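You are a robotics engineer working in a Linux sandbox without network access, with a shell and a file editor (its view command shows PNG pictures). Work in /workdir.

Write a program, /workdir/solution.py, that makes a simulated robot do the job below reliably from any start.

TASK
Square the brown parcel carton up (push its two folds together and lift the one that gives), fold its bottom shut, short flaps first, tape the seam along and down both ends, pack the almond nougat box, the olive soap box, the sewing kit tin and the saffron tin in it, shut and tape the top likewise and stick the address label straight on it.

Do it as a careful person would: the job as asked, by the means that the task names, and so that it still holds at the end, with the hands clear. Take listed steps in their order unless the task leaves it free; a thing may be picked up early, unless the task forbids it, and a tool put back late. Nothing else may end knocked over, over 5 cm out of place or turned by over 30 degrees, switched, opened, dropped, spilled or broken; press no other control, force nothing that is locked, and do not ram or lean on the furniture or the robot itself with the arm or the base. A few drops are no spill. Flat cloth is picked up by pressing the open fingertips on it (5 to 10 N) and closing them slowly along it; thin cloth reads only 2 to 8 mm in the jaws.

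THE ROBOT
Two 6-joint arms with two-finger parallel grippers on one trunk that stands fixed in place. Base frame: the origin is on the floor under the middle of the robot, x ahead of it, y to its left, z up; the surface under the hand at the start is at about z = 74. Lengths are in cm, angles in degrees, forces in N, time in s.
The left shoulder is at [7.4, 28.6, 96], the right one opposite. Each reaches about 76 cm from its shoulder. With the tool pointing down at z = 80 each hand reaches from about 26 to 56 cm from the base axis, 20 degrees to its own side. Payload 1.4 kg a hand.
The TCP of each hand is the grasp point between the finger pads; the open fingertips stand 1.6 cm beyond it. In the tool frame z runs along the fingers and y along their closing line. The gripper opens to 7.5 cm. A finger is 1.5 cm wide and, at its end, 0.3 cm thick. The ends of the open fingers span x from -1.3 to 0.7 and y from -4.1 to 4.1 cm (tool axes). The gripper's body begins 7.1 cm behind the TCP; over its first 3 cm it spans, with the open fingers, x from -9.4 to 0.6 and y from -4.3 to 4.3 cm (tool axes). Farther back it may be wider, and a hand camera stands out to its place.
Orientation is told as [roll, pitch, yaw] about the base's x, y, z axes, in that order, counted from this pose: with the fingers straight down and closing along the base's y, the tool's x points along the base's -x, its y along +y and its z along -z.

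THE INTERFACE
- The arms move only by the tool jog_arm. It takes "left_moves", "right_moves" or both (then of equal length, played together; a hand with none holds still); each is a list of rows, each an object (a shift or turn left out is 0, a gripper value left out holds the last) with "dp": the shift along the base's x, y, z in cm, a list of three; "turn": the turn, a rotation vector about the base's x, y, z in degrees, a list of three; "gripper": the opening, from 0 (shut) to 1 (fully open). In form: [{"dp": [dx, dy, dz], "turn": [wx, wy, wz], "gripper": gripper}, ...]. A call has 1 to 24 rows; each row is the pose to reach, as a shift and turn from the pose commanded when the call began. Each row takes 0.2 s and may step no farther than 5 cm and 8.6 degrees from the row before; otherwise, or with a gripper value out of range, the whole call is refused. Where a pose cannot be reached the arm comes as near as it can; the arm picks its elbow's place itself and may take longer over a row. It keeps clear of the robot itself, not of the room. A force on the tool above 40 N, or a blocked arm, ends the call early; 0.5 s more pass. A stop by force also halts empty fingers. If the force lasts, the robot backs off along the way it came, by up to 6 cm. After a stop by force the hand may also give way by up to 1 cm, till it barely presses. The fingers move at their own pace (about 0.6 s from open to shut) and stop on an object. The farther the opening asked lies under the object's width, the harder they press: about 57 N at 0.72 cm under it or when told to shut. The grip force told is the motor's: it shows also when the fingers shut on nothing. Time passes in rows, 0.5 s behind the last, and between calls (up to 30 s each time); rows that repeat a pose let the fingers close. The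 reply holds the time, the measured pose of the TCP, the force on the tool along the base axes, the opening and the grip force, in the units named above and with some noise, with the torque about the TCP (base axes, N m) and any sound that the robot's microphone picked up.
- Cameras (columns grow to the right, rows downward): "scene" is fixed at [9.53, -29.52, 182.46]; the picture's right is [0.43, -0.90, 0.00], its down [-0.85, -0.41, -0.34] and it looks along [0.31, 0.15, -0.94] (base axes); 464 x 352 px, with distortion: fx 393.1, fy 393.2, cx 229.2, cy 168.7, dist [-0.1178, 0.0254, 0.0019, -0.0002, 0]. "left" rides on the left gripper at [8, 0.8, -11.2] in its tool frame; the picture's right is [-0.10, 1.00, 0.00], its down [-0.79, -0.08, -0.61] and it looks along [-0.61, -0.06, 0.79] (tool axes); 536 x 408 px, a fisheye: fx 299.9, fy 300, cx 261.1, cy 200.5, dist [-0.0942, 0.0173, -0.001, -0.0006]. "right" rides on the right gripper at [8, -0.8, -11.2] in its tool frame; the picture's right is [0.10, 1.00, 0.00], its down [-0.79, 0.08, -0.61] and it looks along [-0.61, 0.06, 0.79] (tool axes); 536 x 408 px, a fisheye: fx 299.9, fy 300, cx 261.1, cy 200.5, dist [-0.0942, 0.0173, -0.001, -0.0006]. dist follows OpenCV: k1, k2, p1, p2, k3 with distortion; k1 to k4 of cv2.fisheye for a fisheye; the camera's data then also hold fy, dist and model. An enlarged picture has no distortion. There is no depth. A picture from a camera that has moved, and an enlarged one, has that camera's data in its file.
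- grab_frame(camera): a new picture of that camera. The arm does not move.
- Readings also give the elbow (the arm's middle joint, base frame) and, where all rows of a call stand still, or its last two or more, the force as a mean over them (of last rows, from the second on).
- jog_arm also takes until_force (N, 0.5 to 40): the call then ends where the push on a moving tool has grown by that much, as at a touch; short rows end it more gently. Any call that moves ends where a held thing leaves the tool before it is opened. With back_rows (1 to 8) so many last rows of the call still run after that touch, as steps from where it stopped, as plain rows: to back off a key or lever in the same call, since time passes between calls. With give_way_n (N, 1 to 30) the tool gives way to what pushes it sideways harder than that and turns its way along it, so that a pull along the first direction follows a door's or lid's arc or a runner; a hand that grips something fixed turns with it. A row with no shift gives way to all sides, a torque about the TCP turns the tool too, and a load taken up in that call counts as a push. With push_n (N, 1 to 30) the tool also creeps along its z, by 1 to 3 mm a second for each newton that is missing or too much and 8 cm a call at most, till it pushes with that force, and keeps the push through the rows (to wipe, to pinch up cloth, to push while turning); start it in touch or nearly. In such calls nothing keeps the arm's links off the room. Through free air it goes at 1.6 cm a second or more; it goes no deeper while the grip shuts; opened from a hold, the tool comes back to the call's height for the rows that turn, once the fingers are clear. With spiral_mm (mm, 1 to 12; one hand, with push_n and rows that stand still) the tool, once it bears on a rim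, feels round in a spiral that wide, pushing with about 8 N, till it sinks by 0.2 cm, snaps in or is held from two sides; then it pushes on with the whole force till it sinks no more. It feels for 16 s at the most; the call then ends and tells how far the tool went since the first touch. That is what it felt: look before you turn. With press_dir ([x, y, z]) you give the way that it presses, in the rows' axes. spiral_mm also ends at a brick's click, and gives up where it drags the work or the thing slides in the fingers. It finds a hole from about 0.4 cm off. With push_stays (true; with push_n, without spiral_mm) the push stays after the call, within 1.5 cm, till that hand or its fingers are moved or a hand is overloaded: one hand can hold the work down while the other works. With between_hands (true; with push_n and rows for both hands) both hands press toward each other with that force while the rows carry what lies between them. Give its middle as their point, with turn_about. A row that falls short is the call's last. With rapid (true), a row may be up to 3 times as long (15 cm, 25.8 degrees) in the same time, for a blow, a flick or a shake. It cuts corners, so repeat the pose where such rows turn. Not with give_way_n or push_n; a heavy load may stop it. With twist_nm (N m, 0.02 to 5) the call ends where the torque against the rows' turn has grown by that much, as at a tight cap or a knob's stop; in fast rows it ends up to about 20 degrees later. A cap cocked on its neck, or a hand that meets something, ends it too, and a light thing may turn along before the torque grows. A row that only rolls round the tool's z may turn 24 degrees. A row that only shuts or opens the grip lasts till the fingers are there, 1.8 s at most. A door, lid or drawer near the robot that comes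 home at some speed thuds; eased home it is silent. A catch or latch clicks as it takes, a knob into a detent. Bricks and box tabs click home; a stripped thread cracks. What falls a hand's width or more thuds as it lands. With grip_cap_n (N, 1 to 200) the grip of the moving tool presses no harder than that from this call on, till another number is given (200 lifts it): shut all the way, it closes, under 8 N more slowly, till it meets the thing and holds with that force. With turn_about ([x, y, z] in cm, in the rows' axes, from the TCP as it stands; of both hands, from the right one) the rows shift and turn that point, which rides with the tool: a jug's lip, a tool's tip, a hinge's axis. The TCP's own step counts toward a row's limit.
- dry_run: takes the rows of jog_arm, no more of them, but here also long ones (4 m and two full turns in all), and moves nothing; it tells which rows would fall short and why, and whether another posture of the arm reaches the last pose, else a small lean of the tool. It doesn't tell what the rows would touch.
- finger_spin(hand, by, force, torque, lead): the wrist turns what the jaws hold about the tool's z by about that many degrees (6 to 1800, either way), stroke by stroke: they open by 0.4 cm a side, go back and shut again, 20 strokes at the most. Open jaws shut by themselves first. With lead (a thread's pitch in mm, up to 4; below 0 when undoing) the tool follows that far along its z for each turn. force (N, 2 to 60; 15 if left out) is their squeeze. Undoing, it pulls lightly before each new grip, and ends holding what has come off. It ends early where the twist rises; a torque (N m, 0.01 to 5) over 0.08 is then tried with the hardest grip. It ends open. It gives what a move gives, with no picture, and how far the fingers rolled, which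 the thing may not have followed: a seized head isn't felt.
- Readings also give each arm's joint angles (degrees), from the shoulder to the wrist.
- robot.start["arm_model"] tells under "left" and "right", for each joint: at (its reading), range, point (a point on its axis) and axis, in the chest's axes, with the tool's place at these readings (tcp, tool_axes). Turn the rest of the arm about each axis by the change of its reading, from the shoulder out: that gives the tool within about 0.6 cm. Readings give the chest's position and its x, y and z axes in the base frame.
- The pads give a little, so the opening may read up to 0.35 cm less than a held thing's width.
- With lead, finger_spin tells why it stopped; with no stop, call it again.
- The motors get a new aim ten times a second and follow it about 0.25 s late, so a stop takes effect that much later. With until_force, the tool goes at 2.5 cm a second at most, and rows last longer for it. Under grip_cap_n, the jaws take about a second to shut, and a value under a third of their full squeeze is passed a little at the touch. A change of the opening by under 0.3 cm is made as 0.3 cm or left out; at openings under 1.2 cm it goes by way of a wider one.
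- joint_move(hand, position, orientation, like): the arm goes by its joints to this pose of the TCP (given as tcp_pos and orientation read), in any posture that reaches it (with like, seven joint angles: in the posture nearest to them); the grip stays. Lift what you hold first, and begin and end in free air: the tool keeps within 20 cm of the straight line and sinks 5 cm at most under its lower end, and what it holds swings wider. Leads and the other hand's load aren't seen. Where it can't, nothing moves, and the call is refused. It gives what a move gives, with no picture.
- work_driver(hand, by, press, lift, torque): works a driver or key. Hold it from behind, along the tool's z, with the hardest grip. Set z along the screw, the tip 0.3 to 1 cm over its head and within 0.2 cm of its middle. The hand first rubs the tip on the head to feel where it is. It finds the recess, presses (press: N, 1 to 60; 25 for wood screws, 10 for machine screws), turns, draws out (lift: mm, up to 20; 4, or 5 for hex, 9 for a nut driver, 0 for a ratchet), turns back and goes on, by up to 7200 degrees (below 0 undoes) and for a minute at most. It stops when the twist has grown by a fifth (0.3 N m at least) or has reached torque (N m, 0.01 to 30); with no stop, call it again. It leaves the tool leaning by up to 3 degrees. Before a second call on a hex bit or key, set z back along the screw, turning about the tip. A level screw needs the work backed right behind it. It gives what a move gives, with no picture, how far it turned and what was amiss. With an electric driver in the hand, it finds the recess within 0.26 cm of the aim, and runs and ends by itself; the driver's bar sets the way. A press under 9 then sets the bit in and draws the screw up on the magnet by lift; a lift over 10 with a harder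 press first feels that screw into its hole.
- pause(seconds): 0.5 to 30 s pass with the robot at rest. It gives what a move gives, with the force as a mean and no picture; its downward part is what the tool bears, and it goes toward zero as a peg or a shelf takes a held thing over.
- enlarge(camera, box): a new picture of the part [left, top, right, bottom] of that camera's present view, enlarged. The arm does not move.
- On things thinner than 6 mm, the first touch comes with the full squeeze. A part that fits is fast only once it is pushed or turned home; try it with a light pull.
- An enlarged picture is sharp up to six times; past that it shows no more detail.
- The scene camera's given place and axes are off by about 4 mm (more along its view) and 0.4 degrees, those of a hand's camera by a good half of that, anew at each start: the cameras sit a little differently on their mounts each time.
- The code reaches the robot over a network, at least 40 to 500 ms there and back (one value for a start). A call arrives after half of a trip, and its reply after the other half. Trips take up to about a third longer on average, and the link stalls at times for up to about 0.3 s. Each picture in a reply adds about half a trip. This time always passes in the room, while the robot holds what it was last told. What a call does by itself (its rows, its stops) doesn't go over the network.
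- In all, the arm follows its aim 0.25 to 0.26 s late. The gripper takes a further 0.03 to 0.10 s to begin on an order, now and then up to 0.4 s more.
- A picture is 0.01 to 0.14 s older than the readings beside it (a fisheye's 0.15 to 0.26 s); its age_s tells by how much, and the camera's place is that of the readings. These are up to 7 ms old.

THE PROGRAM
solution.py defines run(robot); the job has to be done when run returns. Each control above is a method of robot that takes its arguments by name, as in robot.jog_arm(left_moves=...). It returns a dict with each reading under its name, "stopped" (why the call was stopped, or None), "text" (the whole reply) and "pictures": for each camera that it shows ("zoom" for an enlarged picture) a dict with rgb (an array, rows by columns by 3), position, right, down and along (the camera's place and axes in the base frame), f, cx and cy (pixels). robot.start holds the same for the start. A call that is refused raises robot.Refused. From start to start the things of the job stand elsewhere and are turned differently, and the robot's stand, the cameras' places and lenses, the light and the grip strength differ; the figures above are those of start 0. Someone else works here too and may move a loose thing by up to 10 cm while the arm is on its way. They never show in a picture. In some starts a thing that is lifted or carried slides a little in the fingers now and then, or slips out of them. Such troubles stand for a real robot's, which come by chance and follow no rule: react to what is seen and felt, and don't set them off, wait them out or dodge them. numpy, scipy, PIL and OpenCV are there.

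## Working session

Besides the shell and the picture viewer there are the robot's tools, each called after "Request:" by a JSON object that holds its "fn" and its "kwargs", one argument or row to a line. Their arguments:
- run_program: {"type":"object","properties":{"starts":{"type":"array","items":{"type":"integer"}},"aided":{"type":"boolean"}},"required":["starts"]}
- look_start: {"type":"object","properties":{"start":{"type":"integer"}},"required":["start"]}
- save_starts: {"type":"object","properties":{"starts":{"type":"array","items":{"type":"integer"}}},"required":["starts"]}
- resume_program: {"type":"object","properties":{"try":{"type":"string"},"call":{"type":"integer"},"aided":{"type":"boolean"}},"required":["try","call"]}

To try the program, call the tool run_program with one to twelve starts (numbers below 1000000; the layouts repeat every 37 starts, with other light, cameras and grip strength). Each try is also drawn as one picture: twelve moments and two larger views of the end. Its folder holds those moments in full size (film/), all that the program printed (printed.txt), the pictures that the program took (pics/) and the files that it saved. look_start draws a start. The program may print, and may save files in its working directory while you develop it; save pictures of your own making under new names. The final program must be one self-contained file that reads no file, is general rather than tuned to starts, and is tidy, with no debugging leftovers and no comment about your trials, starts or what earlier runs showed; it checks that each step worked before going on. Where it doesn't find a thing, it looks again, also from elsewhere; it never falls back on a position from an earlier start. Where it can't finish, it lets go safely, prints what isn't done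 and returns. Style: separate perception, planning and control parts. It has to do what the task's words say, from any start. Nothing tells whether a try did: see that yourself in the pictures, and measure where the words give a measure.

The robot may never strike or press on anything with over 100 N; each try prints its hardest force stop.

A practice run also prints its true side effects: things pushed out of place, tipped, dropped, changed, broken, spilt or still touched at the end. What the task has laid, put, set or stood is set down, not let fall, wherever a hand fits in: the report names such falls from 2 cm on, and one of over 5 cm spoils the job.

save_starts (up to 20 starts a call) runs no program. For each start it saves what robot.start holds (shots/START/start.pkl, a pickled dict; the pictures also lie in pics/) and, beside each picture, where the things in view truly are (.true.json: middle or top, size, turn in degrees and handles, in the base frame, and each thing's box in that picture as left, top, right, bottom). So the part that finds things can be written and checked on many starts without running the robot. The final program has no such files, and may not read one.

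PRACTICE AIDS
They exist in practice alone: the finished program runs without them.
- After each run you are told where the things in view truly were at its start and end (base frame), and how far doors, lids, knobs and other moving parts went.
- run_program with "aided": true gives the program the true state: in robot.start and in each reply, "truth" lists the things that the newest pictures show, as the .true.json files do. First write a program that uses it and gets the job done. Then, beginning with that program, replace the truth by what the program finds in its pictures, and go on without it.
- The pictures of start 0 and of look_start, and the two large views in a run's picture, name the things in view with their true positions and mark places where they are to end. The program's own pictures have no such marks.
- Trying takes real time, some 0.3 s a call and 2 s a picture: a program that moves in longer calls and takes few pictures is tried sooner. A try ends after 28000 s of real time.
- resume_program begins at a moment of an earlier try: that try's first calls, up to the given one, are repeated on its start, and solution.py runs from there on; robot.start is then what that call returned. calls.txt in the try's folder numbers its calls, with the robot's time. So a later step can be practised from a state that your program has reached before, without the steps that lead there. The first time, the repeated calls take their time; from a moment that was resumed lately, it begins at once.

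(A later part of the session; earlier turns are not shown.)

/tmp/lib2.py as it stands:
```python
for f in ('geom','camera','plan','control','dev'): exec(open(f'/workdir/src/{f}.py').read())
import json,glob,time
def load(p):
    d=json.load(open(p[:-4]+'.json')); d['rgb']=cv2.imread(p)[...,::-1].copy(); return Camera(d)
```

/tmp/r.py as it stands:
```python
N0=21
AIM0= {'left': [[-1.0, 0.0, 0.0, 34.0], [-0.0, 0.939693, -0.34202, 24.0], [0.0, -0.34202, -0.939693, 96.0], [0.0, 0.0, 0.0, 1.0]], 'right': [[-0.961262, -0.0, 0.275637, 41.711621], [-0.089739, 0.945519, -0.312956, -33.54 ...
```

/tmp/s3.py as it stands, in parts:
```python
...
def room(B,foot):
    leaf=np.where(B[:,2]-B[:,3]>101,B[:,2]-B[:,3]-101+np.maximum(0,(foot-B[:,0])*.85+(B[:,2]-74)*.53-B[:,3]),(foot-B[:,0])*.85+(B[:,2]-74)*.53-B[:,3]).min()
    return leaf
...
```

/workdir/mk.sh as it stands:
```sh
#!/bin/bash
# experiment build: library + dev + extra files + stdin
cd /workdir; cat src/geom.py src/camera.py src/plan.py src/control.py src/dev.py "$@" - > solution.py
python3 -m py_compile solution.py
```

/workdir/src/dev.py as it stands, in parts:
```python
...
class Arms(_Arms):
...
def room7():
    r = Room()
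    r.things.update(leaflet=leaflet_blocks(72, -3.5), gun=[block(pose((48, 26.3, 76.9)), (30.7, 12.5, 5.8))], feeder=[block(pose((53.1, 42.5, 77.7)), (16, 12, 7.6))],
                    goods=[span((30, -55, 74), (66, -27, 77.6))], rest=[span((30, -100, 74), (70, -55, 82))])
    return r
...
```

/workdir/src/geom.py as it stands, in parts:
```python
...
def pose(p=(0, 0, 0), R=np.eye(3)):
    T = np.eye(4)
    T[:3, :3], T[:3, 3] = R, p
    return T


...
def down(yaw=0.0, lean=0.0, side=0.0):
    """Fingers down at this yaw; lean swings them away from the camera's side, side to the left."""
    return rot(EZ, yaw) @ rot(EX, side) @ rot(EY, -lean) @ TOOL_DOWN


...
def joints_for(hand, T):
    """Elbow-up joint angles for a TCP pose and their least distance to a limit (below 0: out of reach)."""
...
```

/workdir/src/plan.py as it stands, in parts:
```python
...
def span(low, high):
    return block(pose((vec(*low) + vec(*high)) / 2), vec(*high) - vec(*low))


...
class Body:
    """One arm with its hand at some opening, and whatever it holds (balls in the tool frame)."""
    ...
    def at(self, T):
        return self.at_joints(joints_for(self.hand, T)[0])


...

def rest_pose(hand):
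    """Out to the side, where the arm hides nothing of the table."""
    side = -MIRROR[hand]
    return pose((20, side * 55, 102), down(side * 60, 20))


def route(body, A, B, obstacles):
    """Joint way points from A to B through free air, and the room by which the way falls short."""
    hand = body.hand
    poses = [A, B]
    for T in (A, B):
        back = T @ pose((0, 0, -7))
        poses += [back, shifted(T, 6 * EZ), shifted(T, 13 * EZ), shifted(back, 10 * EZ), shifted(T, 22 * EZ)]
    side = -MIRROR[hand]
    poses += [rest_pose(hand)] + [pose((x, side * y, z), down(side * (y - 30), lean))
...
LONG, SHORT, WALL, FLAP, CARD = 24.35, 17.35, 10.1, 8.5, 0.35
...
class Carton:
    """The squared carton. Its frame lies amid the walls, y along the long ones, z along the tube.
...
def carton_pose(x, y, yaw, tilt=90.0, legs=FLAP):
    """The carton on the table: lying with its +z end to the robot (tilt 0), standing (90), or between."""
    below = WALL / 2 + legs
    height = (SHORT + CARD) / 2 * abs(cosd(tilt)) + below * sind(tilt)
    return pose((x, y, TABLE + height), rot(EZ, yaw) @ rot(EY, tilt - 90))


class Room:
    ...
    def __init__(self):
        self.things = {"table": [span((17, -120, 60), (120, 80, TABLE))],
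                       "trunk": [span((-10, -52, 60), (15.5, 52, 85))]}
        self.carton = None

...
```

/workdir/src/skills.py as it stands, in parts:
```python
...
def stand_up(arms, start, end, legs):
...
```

View /workdir/runs/083_start7/film.png

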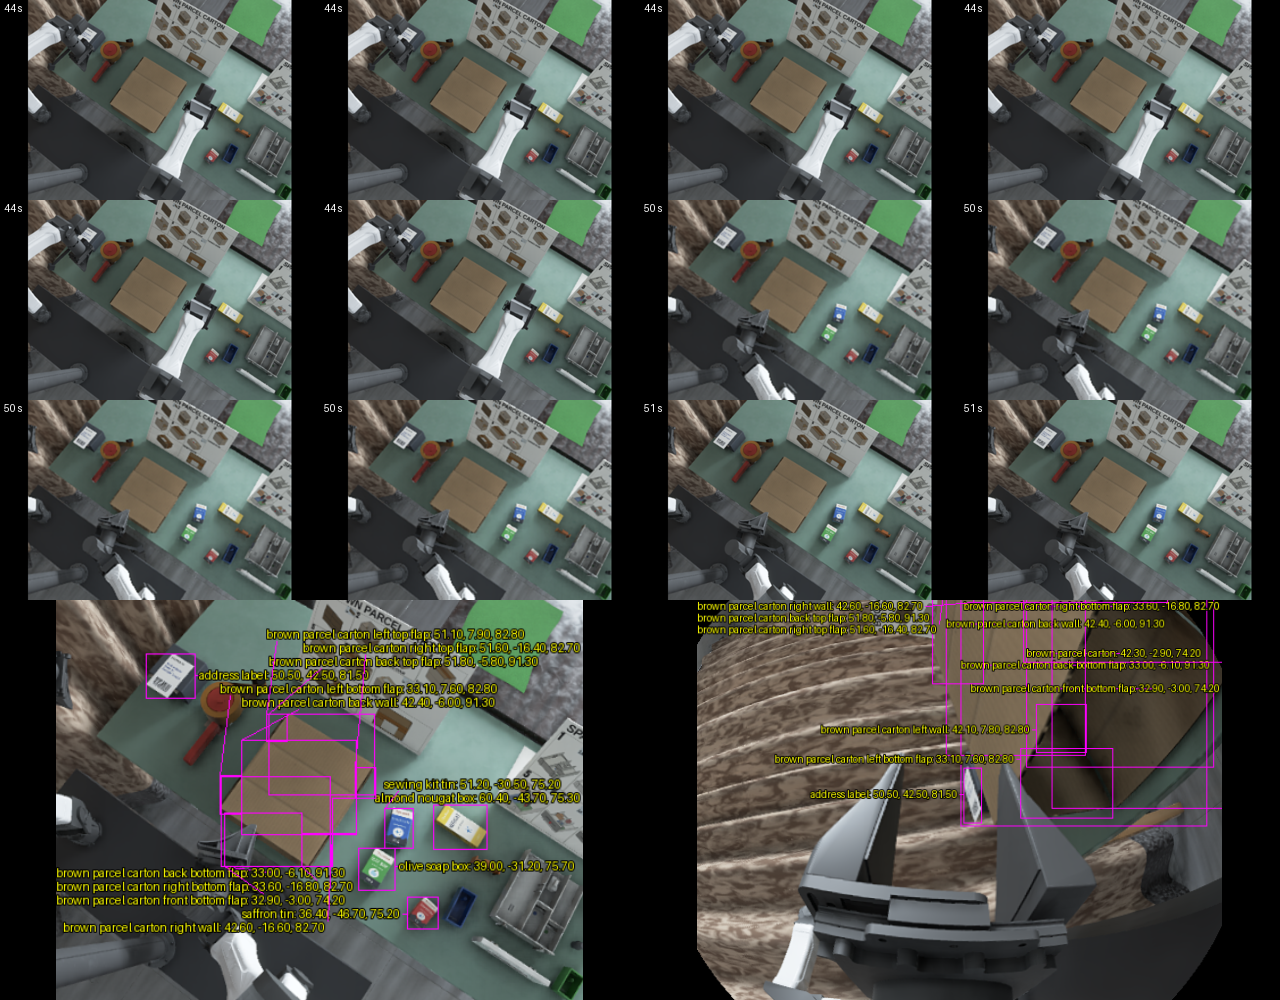

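```bash
cd /workdir; cat > /tmp/t.py <<'EOF'
exec(open('/tmp/lib2.py').read())
L=pickle.load(open('/workdir/runs/083_start7/log.pkl','rb'))
for n,aim in L:
    b=Body('left').at(aim['left']); print(n,aim['left'][:3,3],np.round(joints_for('left',aim['left'])[0]),'max y',(b[:,1]+b[:,3]).max(),b[np.argmax(b[:,1]+b[:,3])], 'forearm',b[-6])
for p,yaw,lean in (((24,30,112),0,50),((22,28,108),0,30),((20,28,112),-10,40),((18,-50,106),-55,30)):
    h='left' if p[1]>0 else 'right'; T=pose(p,down(yaw,lean)); q,m=joints_for(h,T); b=Body(h).at(T); print(np.round(q),round(m),(b[:,:3]-b[:,3:]).min(0),(b[:,:3]+b[:,3:]).max(0))
EOF
python3 /tmp/t.py; python3 - <<'EOF'
import cv2,numpy as np
ims=[cv2.resize(cv2.imread(f'/workdir/shots/{s}/pics/000_scene.png'),None,fx=1,fy=1) for s in (9,20,33,2,22,31)]
cv2.imwrite('/workdir/v/m.png',np.vstack([np.hstack(ims[:3]),np.hstack(ims[3:])]))
EOF
```

```text
22 [29.57 46.17 99.16] [-39.   1. 100.  66.  82.  -1.] max y 55.05117235892798 [ 32.46  54.95 107.56   0.1 ] forearm [ 27.64  47.43 123.44   3.7 ]
23 [27.64 46.97 99.46] [-40.  -0. 101.  68.  86.  -1.] max y 55.5608343602681 [ 30.7   55.46 108.09   0.1 ] forearm [ 26.68  47.47 123.86   3.7 ]
24 [26.89 47.25 99.57] [-41.  -1. 101.  69.  88.  -1.] max y 55.71069303968447 [ 29.99  55.61 108.31   0.1 ] forearm [ 26.32  47.39 123.99   3.7 ]
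[ -0. -45. 109.  67.  90.  -0.] 21 [-15.02  25.7   91.8 ] [ 26.16  34.3  134.52]
[ 10. -35. 107.  79.  95.   9.] 9 [-11.29  23.7   91.8 ] [ 26.55  36.48 134.73]
[  6. -42. 101.  81.  88.  -3.] 7 [-13.95  23.33  91.8 ] [ 23.29  35.89 136.94]
[-60. -23. 107.  67.  88.  -4.] 21 [ -2.45 -56.16  91.8 ] [ 24.1  -18.44 132.72]
```

View /workdir/v/m.png

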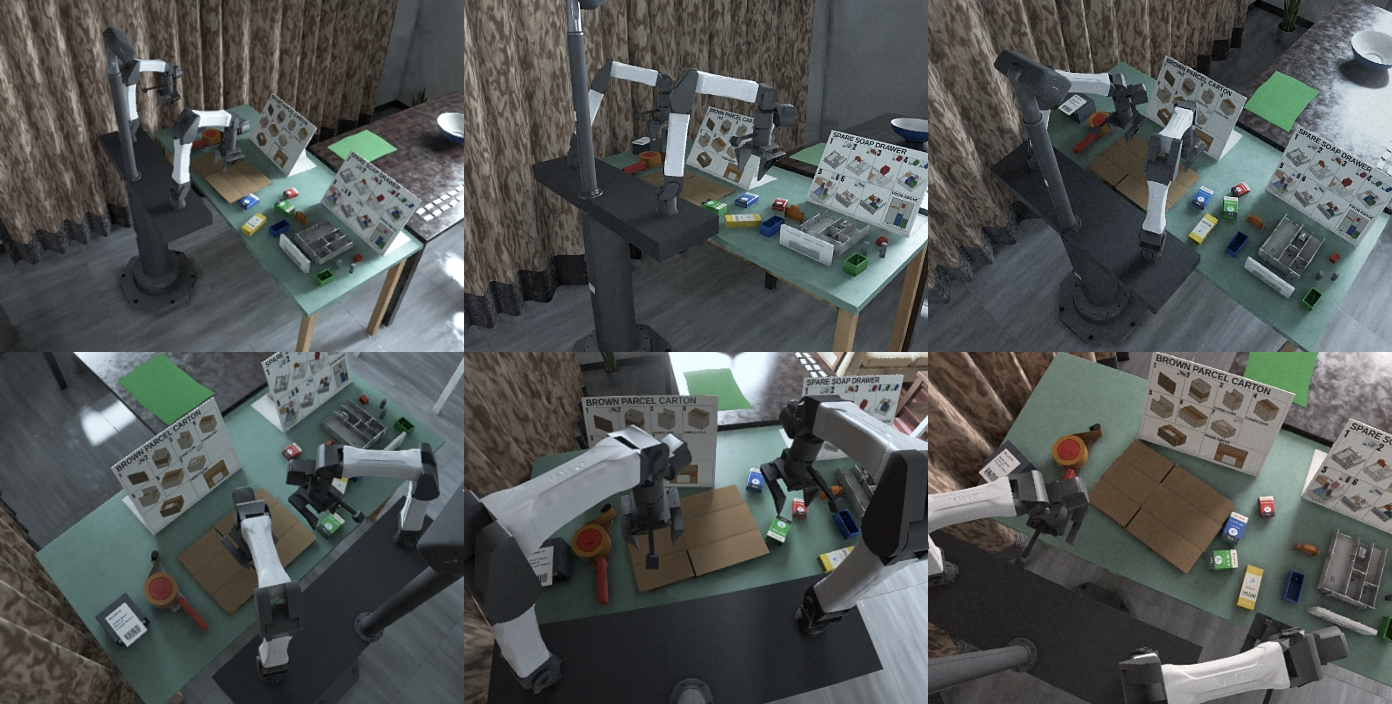

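```bash
cd /workdir; python3 - <<'EOF'
s=open('/workdir/src/plan.py').read()
a=s.index('def rest_pose('); b=s.index('def route(')
s=s[:a]+'''def rest_pose(hand):
    """Folded up, where the arm hides little of the table."""
    return pose((24, 29, 108), down(0, 30)) if hand == "left" else pose((18, -50, 106), down(-55, 30))


'''+s[b:]
s=s.replace('''"trunk": [span((-10, -52, 60), (15.5, 52, 85))]}''','''"trunk": [span((-20, -52, 60), (15.5, 52, 85)), span((-20, -5, 60), (3, 5, 170))],
                       "wall": [span((-40, 42, 60), (120, 90, 170))]}''')
open('/workdir/src/plan.py','w').write(s)
s=open('/workdir/src/dev.py').read()
s=s.replace("r.things.update(leaflet=","r.things.update(wall=[span((-40, 54, 60), (120, 90, 170))], leaflet=")
open('/workdir/src/dev.py','w').write(s)
EOF
./mk.sh src/strokes.py src/skills.py /tmp/r.py <<'EOF'
def run(robot):
    a=Arms(robot,room7()); st=(42.35,-4.8,1,0); a.room.carton=Carton(carton_pose(*st))
    stand_up(a,st,(41,-1,-45,90),FLAP)
EOF
```

```text
(no output)
```

Request:
{"fn": "resume_program", "kwargs": {
  "try": "042_start7",
  "call": 21,
  "aided": true
}}

```text
start 7: the program ran to its end; ended at 67 s after 16 calls; force stops 0; side effects: none; picture: runs/084_start7/film.png
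truly, at the start (base frame, cm): brown parcel carton middle [46.0, 4.5, 74.2], turned -90.0 degrees; almond nougat box middle [60.4, -43.7, 75.3], turned -1.0 degrees; brown parcel carton inside top [41.5, 4.5, 82.8], turned -90.0 degrees; olive soap box middle [39.0, -31.2, 75.7], turned -88.0 degrees; sewing kit tin middle [51.2, -30.5, 75.2], turned -71.0 degrees; saffron tin middle [36.4, -46.7, 75.2], turned -98.0 degrees; address label middle [50.5, 42.5, 81.5], turned -90.0 degrees; drawer front panel middle [38.3, -70.0, 77.6], turned -90.0 degrees; softener insert middle [42.5, -53.6, 75.9], turned -87.0 degrees; label feeder middle [53.1, 42.5, 77.7], turned -90.0 degrees; liquid detergent gate middle [55.0, -54.0, 76.8], turned -85.0 degrees; red tape gun middle [49.4, 26.5, 76.9], turned 0.0 degrees; soap drawer body middle [54.6, -70.0, 76.4], turned -90.0 degrees; bleach insert middle [41.5, -85.9, 75.9], turned -94.0 degrees; brown parcel carton left bottom flap middle [37.0, 8.0, 74.9], turned to 0.0 degrees (shut 90.0, open 0.0); brown parcel carton left wall middle [46.0, 8.0, 74.9], turned to 2.0 degrees (shut 90.0, open 0.0)
truly, at the end (base frame, cm): brown parcel carton middle [37.0, 6.5, 87.6], turned -136.0 degrees; almond nougat box middle [60.4, -43.7, 75.3], turned -1.0 degrees; brown parcel carton inside top [43.1, 0.3, 92.1], turned -136.0 degrees; olive soap box middle [39.0, -31.2, 75.7], turned -88.0 degrees; sewing kit tin middle [51.2, -30.5, 75.2], turned -71.0 degrees; saffron tin middle [36.4, -46.7, 75.2], turned -98.0 degrees; address label middle [50.5, 42.5, 81.5], turned -90.0 degrees; brown parcel carton back bottom flap middle [46.5, -7.9, 97.0], turned to 1.0 degrees (shut 90.0, open 0.0); brown parcel carton right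 bottom flap middle [33.1, -9.2, 96.6], turned to -0.0 degrees (shut 90.0, open 0.0); brown parcel carton back wall middle [46.6, -8.0, 87.6], turned to 101.5 degrees (shut 90.0, open 0.0); brown parcel carton left bottom flap middle [50.5, 7.8, 96.6], turned to -0.1 degrees (shut 90.0, open 0.0); brown parcel carton front bottom flap middle [37.0, 6.5, 97.0], turned to 0.0 degrees (shut 90.0, open 0.0); brown parcel carton right wall middle [33.1, -9.2, 87.6], turned to 78.5 degrees (shut 90.0, open 0.0); brown parcel carton left wall middle [50.5, 7.8, 87.6], turned to 78.5 degrees (shut 90.0, open 0.0); brown parcel carton back top flap middle [46.5, -8.0, 78.3], turned to 0.1 degrees (shut 90.0, open 0.0); brown parcel carton right top flap middle [33.1, -9.2, 78.7], turned to -0.1 degrees (shut 90.0, open 0.0)
truly, parts that move: brown parcel carton left bottom flap turns from 90 (shut) to 0 (open) degrees: 0 at the start, -0.1 to 0 on the way, -0.1 at the end; brown parcel carton left wall turns from 90 (shut) to 0 (open) degrees: 2 at the start, 2 to 79.4 on the way, 78.5 at the end; brown parcel carton right wall turns from 90 (shut) to 0 (open) degrees: 79.4 at the start, 78.3 to 79.4 on the way, 78.5 at the end; brown parcel carton right bottom flap turns from 90 (shut) to 0 (open) degrees: -0 at the start, -0 to -0 on the way, -0 at the end; brown parcel carton right top flap turns from 90 (shut) to 0 (open) degrees: -0.1 at the start, -0.1 to -0.1 on the way, -0.1 at the end; brown parcel carton left top flap turns from 90 (shut) to 0 (open) degrees: -0 at the start, -0 to -0 on the way, -0 at the end; brown parcel carton back wall turns from 90 (shut) to 0 (open) degrees: 100.6 at the start, 100.6 to 101.7 on the way, 101.5 at the end; brown parcel carton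 back bottom flap turns from 90 (shut) to 0 (open) degrees: -0 at the start, -9.1 to 1 on the way, 1 at the end
grip right [-25, 0, -1] 15 2.2324870586968935
0.3
[25] pinched L [42.3, 7.8, 83.1] R [42.5, -16.6, 83.0] sq 78.6 tilt 4 | tips [ 25.3  29.  106.8] [32.4 -4.  93.3] F [0. 0. 1.] [-0.  0.  1.]
[27] up L [44.8, 8.9, 89.4] R [38.9, -14.7, 89.6] sq 78.3 tilt 33 | tips [ 25.3  29.  106.8] [ 37.7  -1.5 102.5] F [2. 0. 0.] [-0. -2. -2.]
[29] up L [47.8, 8.8, 90.9] R [35.8, -12.4, 91.0] sq 78.3 tilt 65 | tips [ 25.3  29.  106.8] [ 44.1  -2.8 104.5] F [0. 0. 1.] [-2. -2. -2.]
[31] up L [50.3, 7.9, 88.1] R [32.9, -9.2, 88.2] sq 78.3 tilt 90 | tips [ 25.3  29.  106.8] [47.9 -6.6 99.1] F [-0.  1.  1.] [0. 0. 0.]
[33] down L [50.5, 7.8, 87.6] R [33.1, -9.2, 87.6] sq 78.5 tilt 90 | tips [ 25.3  29.  106.8] [47.8 -6.4 98.5] F [1. 0. 1.] [2. 1. 6.]
[36] off L [50.5, 7.8, 87.6] R [33.1, -9.2, 87.6] sq 78.5 tilt 90 | tips [ 25.3  29.  106.8] [ 47.6  -6.6 102.5] F [1. 1. 0.] [-4. -2. -3.]
[37]  {'right wall': 78, 'left wall': 78} [43.1, 0.3, 92.1] -136.0
```

```bash
cd /workdir; ls; ls src; wc -l src/*; cat mk.sh; cat res.py; cat mont.py
```

```text
__pycache__
mk.sh
mont.py
pics
res.py
runs
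shots
solution.py
src
start0
v
camera.py
control.py
dev.py
dev0.py
e_flap.py
e_gun.py
e_roll.py
e_sq.py
e_square.py
e_tip.py
e_up.py
geom.py
plan.py
skills.py
strokes.py
   56 src/camera.py
  147 src/control.py
   57 src/dev.py
  203 src/dev0.py
   19 src/e_flap.py
   25 src/e_gun.py
   13 src/e_roll.py
   28 src/e_sq.py
   35 src/e_square.py
   15 src/e_tip.py
   22 src/e_up.py
  198 src/geom.py
  227 src/plan.py
   52 src/skills.py
   41 src/strokes.py
 1138 total
#!/bin/bash
# experiment build: library + dev + extra files + stdin
cd /workdir; cat src/geom.py src/camera.py src/plan.py src/control.py src/dev.py "$@" - > solution.py
python3 -m py_compile solution.py
import sys,glob,pickle
# res.py run call -> prints code that restores the commanded poses
run=sorted(glob.glob(f'/workdir/runs/{sys.argv[1]}*'))[-1]; n=int(sys.argv[2])
L=[e for e in pickle.load(open(run+'/log.pkl','rb')) if e[0]<=n]
print(f"N0={n}\nAIM0=",{h:T.round(6).tolist() for h,T in L[-1][1].items()} if L else None)
import sys,glob,cv2,numpy as np
# mont.py run pattern cols scale [first last]
run=sorted(glob.glob(f'/workdir/runs/*{sys.argv[1]}*'))[-1] if sys.argv[1]!='-' else sorted(glob.glob('/workdir/runs/*'))[-1]
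fs=sorted(f for p in sys.argv[2].split(',') for f in glob.glob(f'{run}/{p}'))
cols=int(sys.argv[3]); sc=float(sys.argv[4])
if len(sys.argv)>5: fs=eval('fs['+sys.argv[5]+']') if ':' in sys.argv[5] else [fs[int(i)] for i in sys.argv[5].split(',')]
W,H=int(464*sc),int(352*sc)
ims=[]
for f in fs:
    im=cv2.resize(cv2.imread(f),(W,H),interpolation=cv2.INTER_CUBIC if sc>1 else cv2.INTER_AREA)
    cv2.putText(im,f.split('/')[-1][:-4],(3,14),0,0.5,(0,255,255),1); ims.append(im)
while len(ims)%cols: ims.append(np.zeros((H,W,3),np.uint8))
cv2.imwrite('/workdir/v/m.png',np.vstack([np.hstack(ims[i:i+cols]) for i in range(0,len(ims),cols)]))
print(run,len(fs))
```

```bash
cd /workdir; cat src/geom.py src/camera.py
```

```text
import itertools
import math

import cv2
import numpy as np
from scipy import ndimage, optimize
from scipy.sparse.csgraph import dijkstra
from scipy.spatial.distance import cdist
from scipy.spatial.transform import Rotation

# ======================================================================================
# Geometry: poses are 4x4 matrices in the base frame, lengths in cm, angles in degrees
# ======================================================================================

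TABLE = 74.0
EX, EY, EZ = np.eye(3)
TOOL_DOWN = np.diag([-1.0, 1.0, -1.0])
HANDS = ("left", "right")


def vec(*v):
    return np.array(v, float)


def unit(v):
    v = np.asarray(v, float)
    return v / math.sqrt(v @ v)


def sind(a):
    return np.sin(np.radians(a))


def cosd(a):
    return np.cos(np.radians(a))


def wrap(a, period=360.0):
    return (a + period / 2) % period - period / 2


def rot(axis, angle):
    x, y, z = unit(axis)
    c, s = math.cos(math.radians(angle)), math.sin(math.radians(angle))
    v = 1 - c
    return np.array([[c + x * x * v, x * y * v - z * s, x * z * v + y * s],
                     [y * x * v + z * s, c + y * y * v, y * z * v - x * s],
                     [z * x * v - y * s, z * y * v + x * s, c + z * z * v]])


def from_rotvec(w):
    return Rotation.from_rotvec(w, degrees=True).as_matrix()


def rotvec(R):
    return Rotation.from_matrix(R).as_rotvec(degrees=True)


def pose(p=(0, 0, 0), R=np.eye(3)):
    T = np.eye(4)
    T[:3, :3], T[:3, 3] = R, p
    return T


def inv(T):
    return pose(-T[:3, :3].T @ T[:3, 3], T[:3, :3].T)


def apply(T, points):
    return np.asarray(points, float) @ T[:3, :3].T + T[:3, 3]


def shifted(T, d):
    return pose(T[:3, 3] + np.asarray(d, float), T[:3, :3])


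def turn_about(point, axis, angle):
    R = rot(axis, angle)
    return pose(np.asarray(point, float) - R @ np.asarray(point, float), R)


def blend(A, B, s):
    w = rotvec(B[:3, :3] @ A[:3, :3].T)
    return pose(A[:3, 3] + s * (B[:3, 3] - A[:3, 3]), from_rotvec(s * w) @ A[:3, :3])


def apart(A, B):
    """Distance and angle between two poses."""
    return np.linalg.norm(A[:3, 3] - B[:3, 3]), np.linalg.norm(rotvec(B[:3, :3] @ A[:3, :3].T))


def tool_axes(z, y):
    """Tool orientation with the fingers along z, closing as nearly along y as they can."""
    z = unit(z)
    y = unit(np.asarray(y, float) - z * (z @ np.asarray(y, float)))
    return np.column_stack([np.cross(y, z), y, z])


def down(yaw=0.0, lean=0.0, side=0.0):
    """Fingers down at this yaw; lean swings them away from the camera's side, side to the left."""
    return rot(EZ, yaw) @ rot(EX, side) @ rot(EY, -lean) @ TOOL_DOWN


def yaw_of(v):
    return math.degrees(math.atan2(v[1], v[0]))


def heading(yaw):
    return vec(cosd(yaw), sind(yaw), 0.0)


# ======================================================================================
# Arm kinematics. Joints: base yaw, shoulder, elbow, wrist pitch, wrist yaw, roll
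# ======================================================================================

ARM_FOOT = {"left": vec(6, 30, 96), "right": vec(6, -30, 96)}
MIRROR = {"left": -1.0, "right": 1.0}
JOINT_LOW = vec(-148, -88, 2, -88, 2, -118)
JOINT_HIGH = vec(173, 118, 175, 88, 178, 118)
SHOULDER_OUT, UPPER_ARM, FOREARM, WRIST_LINK = 2.0, 26.4, (24.5, 6.0), 7.4
WRIST_TO_TCP = vec(4.4, 0.0, 16.63)
FLANGE_AXES = np.array([[0.0, 0, 1], [0, 1, 0], [-1, 0, 0]])


def arm_frames(hand, q):
    """Frames at the foot, shoulder, elbow, wrist pitch joint, wrist centre and TCP."""
    m = MIRROR[hand]
    foot = pose(ARM_FOOT[hand], rot(EZ, m * q[0]))
    shoulder = foot @ pose((SHOULDER_OUT, 0, 0), rot(EY, q[1]))
    elbow = shoulder @ pose((0, 0, UPPER_ARM), rot(EY, q[2] - 90))
    pitch = elbow @ pose((FOREARM[0], 0, FOREARM[1]), rot(EY, q[3]))
    wrist = pitch @ pose((WRIST_LINK, 0, 0), rot(EZ, -m * (q[4] - 90)))
    tcp = wrist @ pose(R=rot(EX, m * q[5]) @ FLANGE_AXES) @ pose(WRIST_TO_TCP)
    return foot, shoulder, elbow, pitch, wrist, tcp


def joints_for(hand, T):
    """Elbow-up joint angles for a TCP pose and their least distance to a limit (below 0: out of reach)."""
    m = MIRROR[hand]
    w = T[:3, 3] - T[:3, :3] @ WRIST_TO_TCP - ARM_FOOT[hand]
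    a = math.atan2(w[1], w[0])
    c, s = math.cos(a), math.sin(a)
    R = np.array([[c, s, 0], [-s, c, 0], [0, 0, 1]]) @ T[:3, :3]
    z = R[:, 2]
    swing = math.asin(max(-1.0, min(1.0, z[1])))
    phi = math.atan2(-z[2], z[0])
    if phi < -math.pi / 2:
        phi += 2 * math.pi
    up = vec(math.sin(phi), 0, math.cos(phi))
    roll = math.atan2(R[:, 1] @ up, -R[:, 0] @ up)
    r = math.hypot(w[0], w[1]) - SHOULDER_OUT - WRIST_LINK * math.cos(phi)
    h = w[2] + WRIST_LINK * math.sin(phi)
    fore, d = math.hypot(*FOREARM), math.hypot(r, h)
    spare = UPPER_ARM + fore - d
    bend = math.acos(max(-1.0, min(1.0, (d * d - UPPER_ARM ** 2 - fore ** 2) / (2 * UPPER_ARM * fore))))
    q2 = math.atan2(r, h) - math.atan2(fore * math.sin(bend), UPPER_ARM + fore * math.cos(bend))
    q3 = bend + math.atan2(FOREARM[1], FOREARM[0])
    q = np.degrees([m * a, q2, q3, phi - q2 - q3 + math.pi / 2, math.pi / 2 - m * swing, m * roll])
    return q, min(np.min(q - JOINT_LOW), np.min(JOINT_HIGH - q), spare * 6.0)


def reach(hand, T):
    return joints_for(hand, T)[1]


JOINT_STIFFNESS = vec(80, 80, 80, 10, 10, 10)


def jacobian(hand, q):
    """Maps joint turns (rad) to the TCP's shift (m) and turn (rad)."""
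    m = MIRROR[hand]
    foot, shoulder, elbow, pitch, wrist, tcp = arm_frames(hand, q)
    joints = [(foot, m * EZ), (shoulder, EY), (elbow, EY), (pitch, EY), (wrist, -m * EZ), (wrist, m * EX)]
    J = np.zeros((6, 6))
    for i, (T, a) in enumerate(joints):
        J[3:, i] = T[:3, :3] @ a
        J[:3, i] = np.cross(J[3:, i], tcp[:3, 3] - T[:3, 3]) / 100
    return J


def exerting(hand, T, loads):
    """The pose to command so that the soft arm stands at T while it exerts these (force, point) loads."""
    if not loads:
        return T
    q = joints_for(hand, T)[0]
    wrench = sum(np.concatenate([force, np.cross((point - T[:3, 3]) / 100, force)]) for force, point in loads)
    bent = q + np.degrees(jacobian(hand, q).T @ wrench / JOINT_STIFFNESS)
    return arm_frames(hand, bent)[-1] @ inv(arm_frames(hand, q)[-1]) @ T


def pressing(hand, T, force, point=None):
    return exerting(hand, T, [(np.asarray(force, float), T[:3, 3] if point is None else np.asarray(point, float))])


def joint_path(hand, A, B, count=12):
    """Poses from A to B along which every joint turns steadily."""
    qa, qb = joints_for(hand, A)[0], joints_for(hand, B)[0]
    return [arm_frames(hand, qa + (qb - qa) * k / count)[-1] for k in range(1, count)] + [B]


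# ======================================================================================
# Perception
# ======================================================================================

class Camera:
    """A picture with its camera model."""

    def __init__(self, data):
        self.rgb = np.asarray(data["rgb"], np.uint8) if "rgb" in data else None
        self.T = pose(data["position"], Rotation.from_matrix(
            np.column_stack([data["right"], data["down"], data["along"]])).as_matrix())
        self.f = vec(data["f"], data.get("fy", data["f"]))
        self.c = vec(data["cx"], data["cy"])
        self.dist = np.array(data.get("dist", [0.0] * 5), float)
        self.fisheye = data.get("model") == "fisheye"

    def project(self, points):
        p = apply(inv(self.T), points)
        k = self.dist
        if self.fisheye:
            r = np.maximum(np.hypot(p[..., 0], p[..., 1]), 1e-9)
            t = np.minimum(np.arctan2(r, p[..., 2]), 1.6)
            t2 = t * t
            xy = p[..., :2] * (t * (1 + t2 * (k[0] + t2 * (k[1] + t2 * (k[2] + t2 * k[3])))) / r)[..., None]
        else:
            z = np.maximum(p[..., 2], 1e-3)
            x, y = p[..., 0] / z, p[..., 1] / z
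            r2 = np.minimum(x * x + y * y, 1.5)
            s = 1 + r2 * (k[0] + r2 * (k[1] + r2 * k[4]))
            xy = np.stack([x * s + 2 * k[2] * x * y + k[3] * (r2 + 2 * x * x),
                           y * s + k[2] * (r2 + 2 * y * y) + 2 * k[3] * x * y], -1)
        return xy * self.f + self.c

    def rays(self, pixels):
        pixels = np.asarray(pixels, float)
        xy = (pixels - self.c) / self.f
        k = self.dist
        if self.fisheye:
            r = np.maximum(np.linalg.norm(xy, axis=-1), 1e-9)
            t = r.copy()
            for _ in range(12):
                t2 = t * t
                t = np.minimum(r / (1 + t2 * (k[0] + t2 * (k[1] + t2 * (k[2] + t2 * k[3])))), 1.6)
            d = np.concatenate([xy * (np.sin(t) / r)[..., None], np.cos(t)[..., None]], -1)
        else:
            K = np.eye(3)
            xy = cv2.undistortPoints(xy.reshape(-1, 1, 2), K, k).reshape(xy.shape)
            d = np.concatenate([xy, np.ones_like(xy[..., :1])], -1)
            d /= np.linalg.norm(d, axis=-1, keepdims=True)
        return d @ self.T[:3, :3].T

    def on_plane(self, pixels, z):
        d = self.rays(pixels)
        return self.T[:3, 3] + d * ((z - self.T[2, 3]) / d[..., 2])[..., None]
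```

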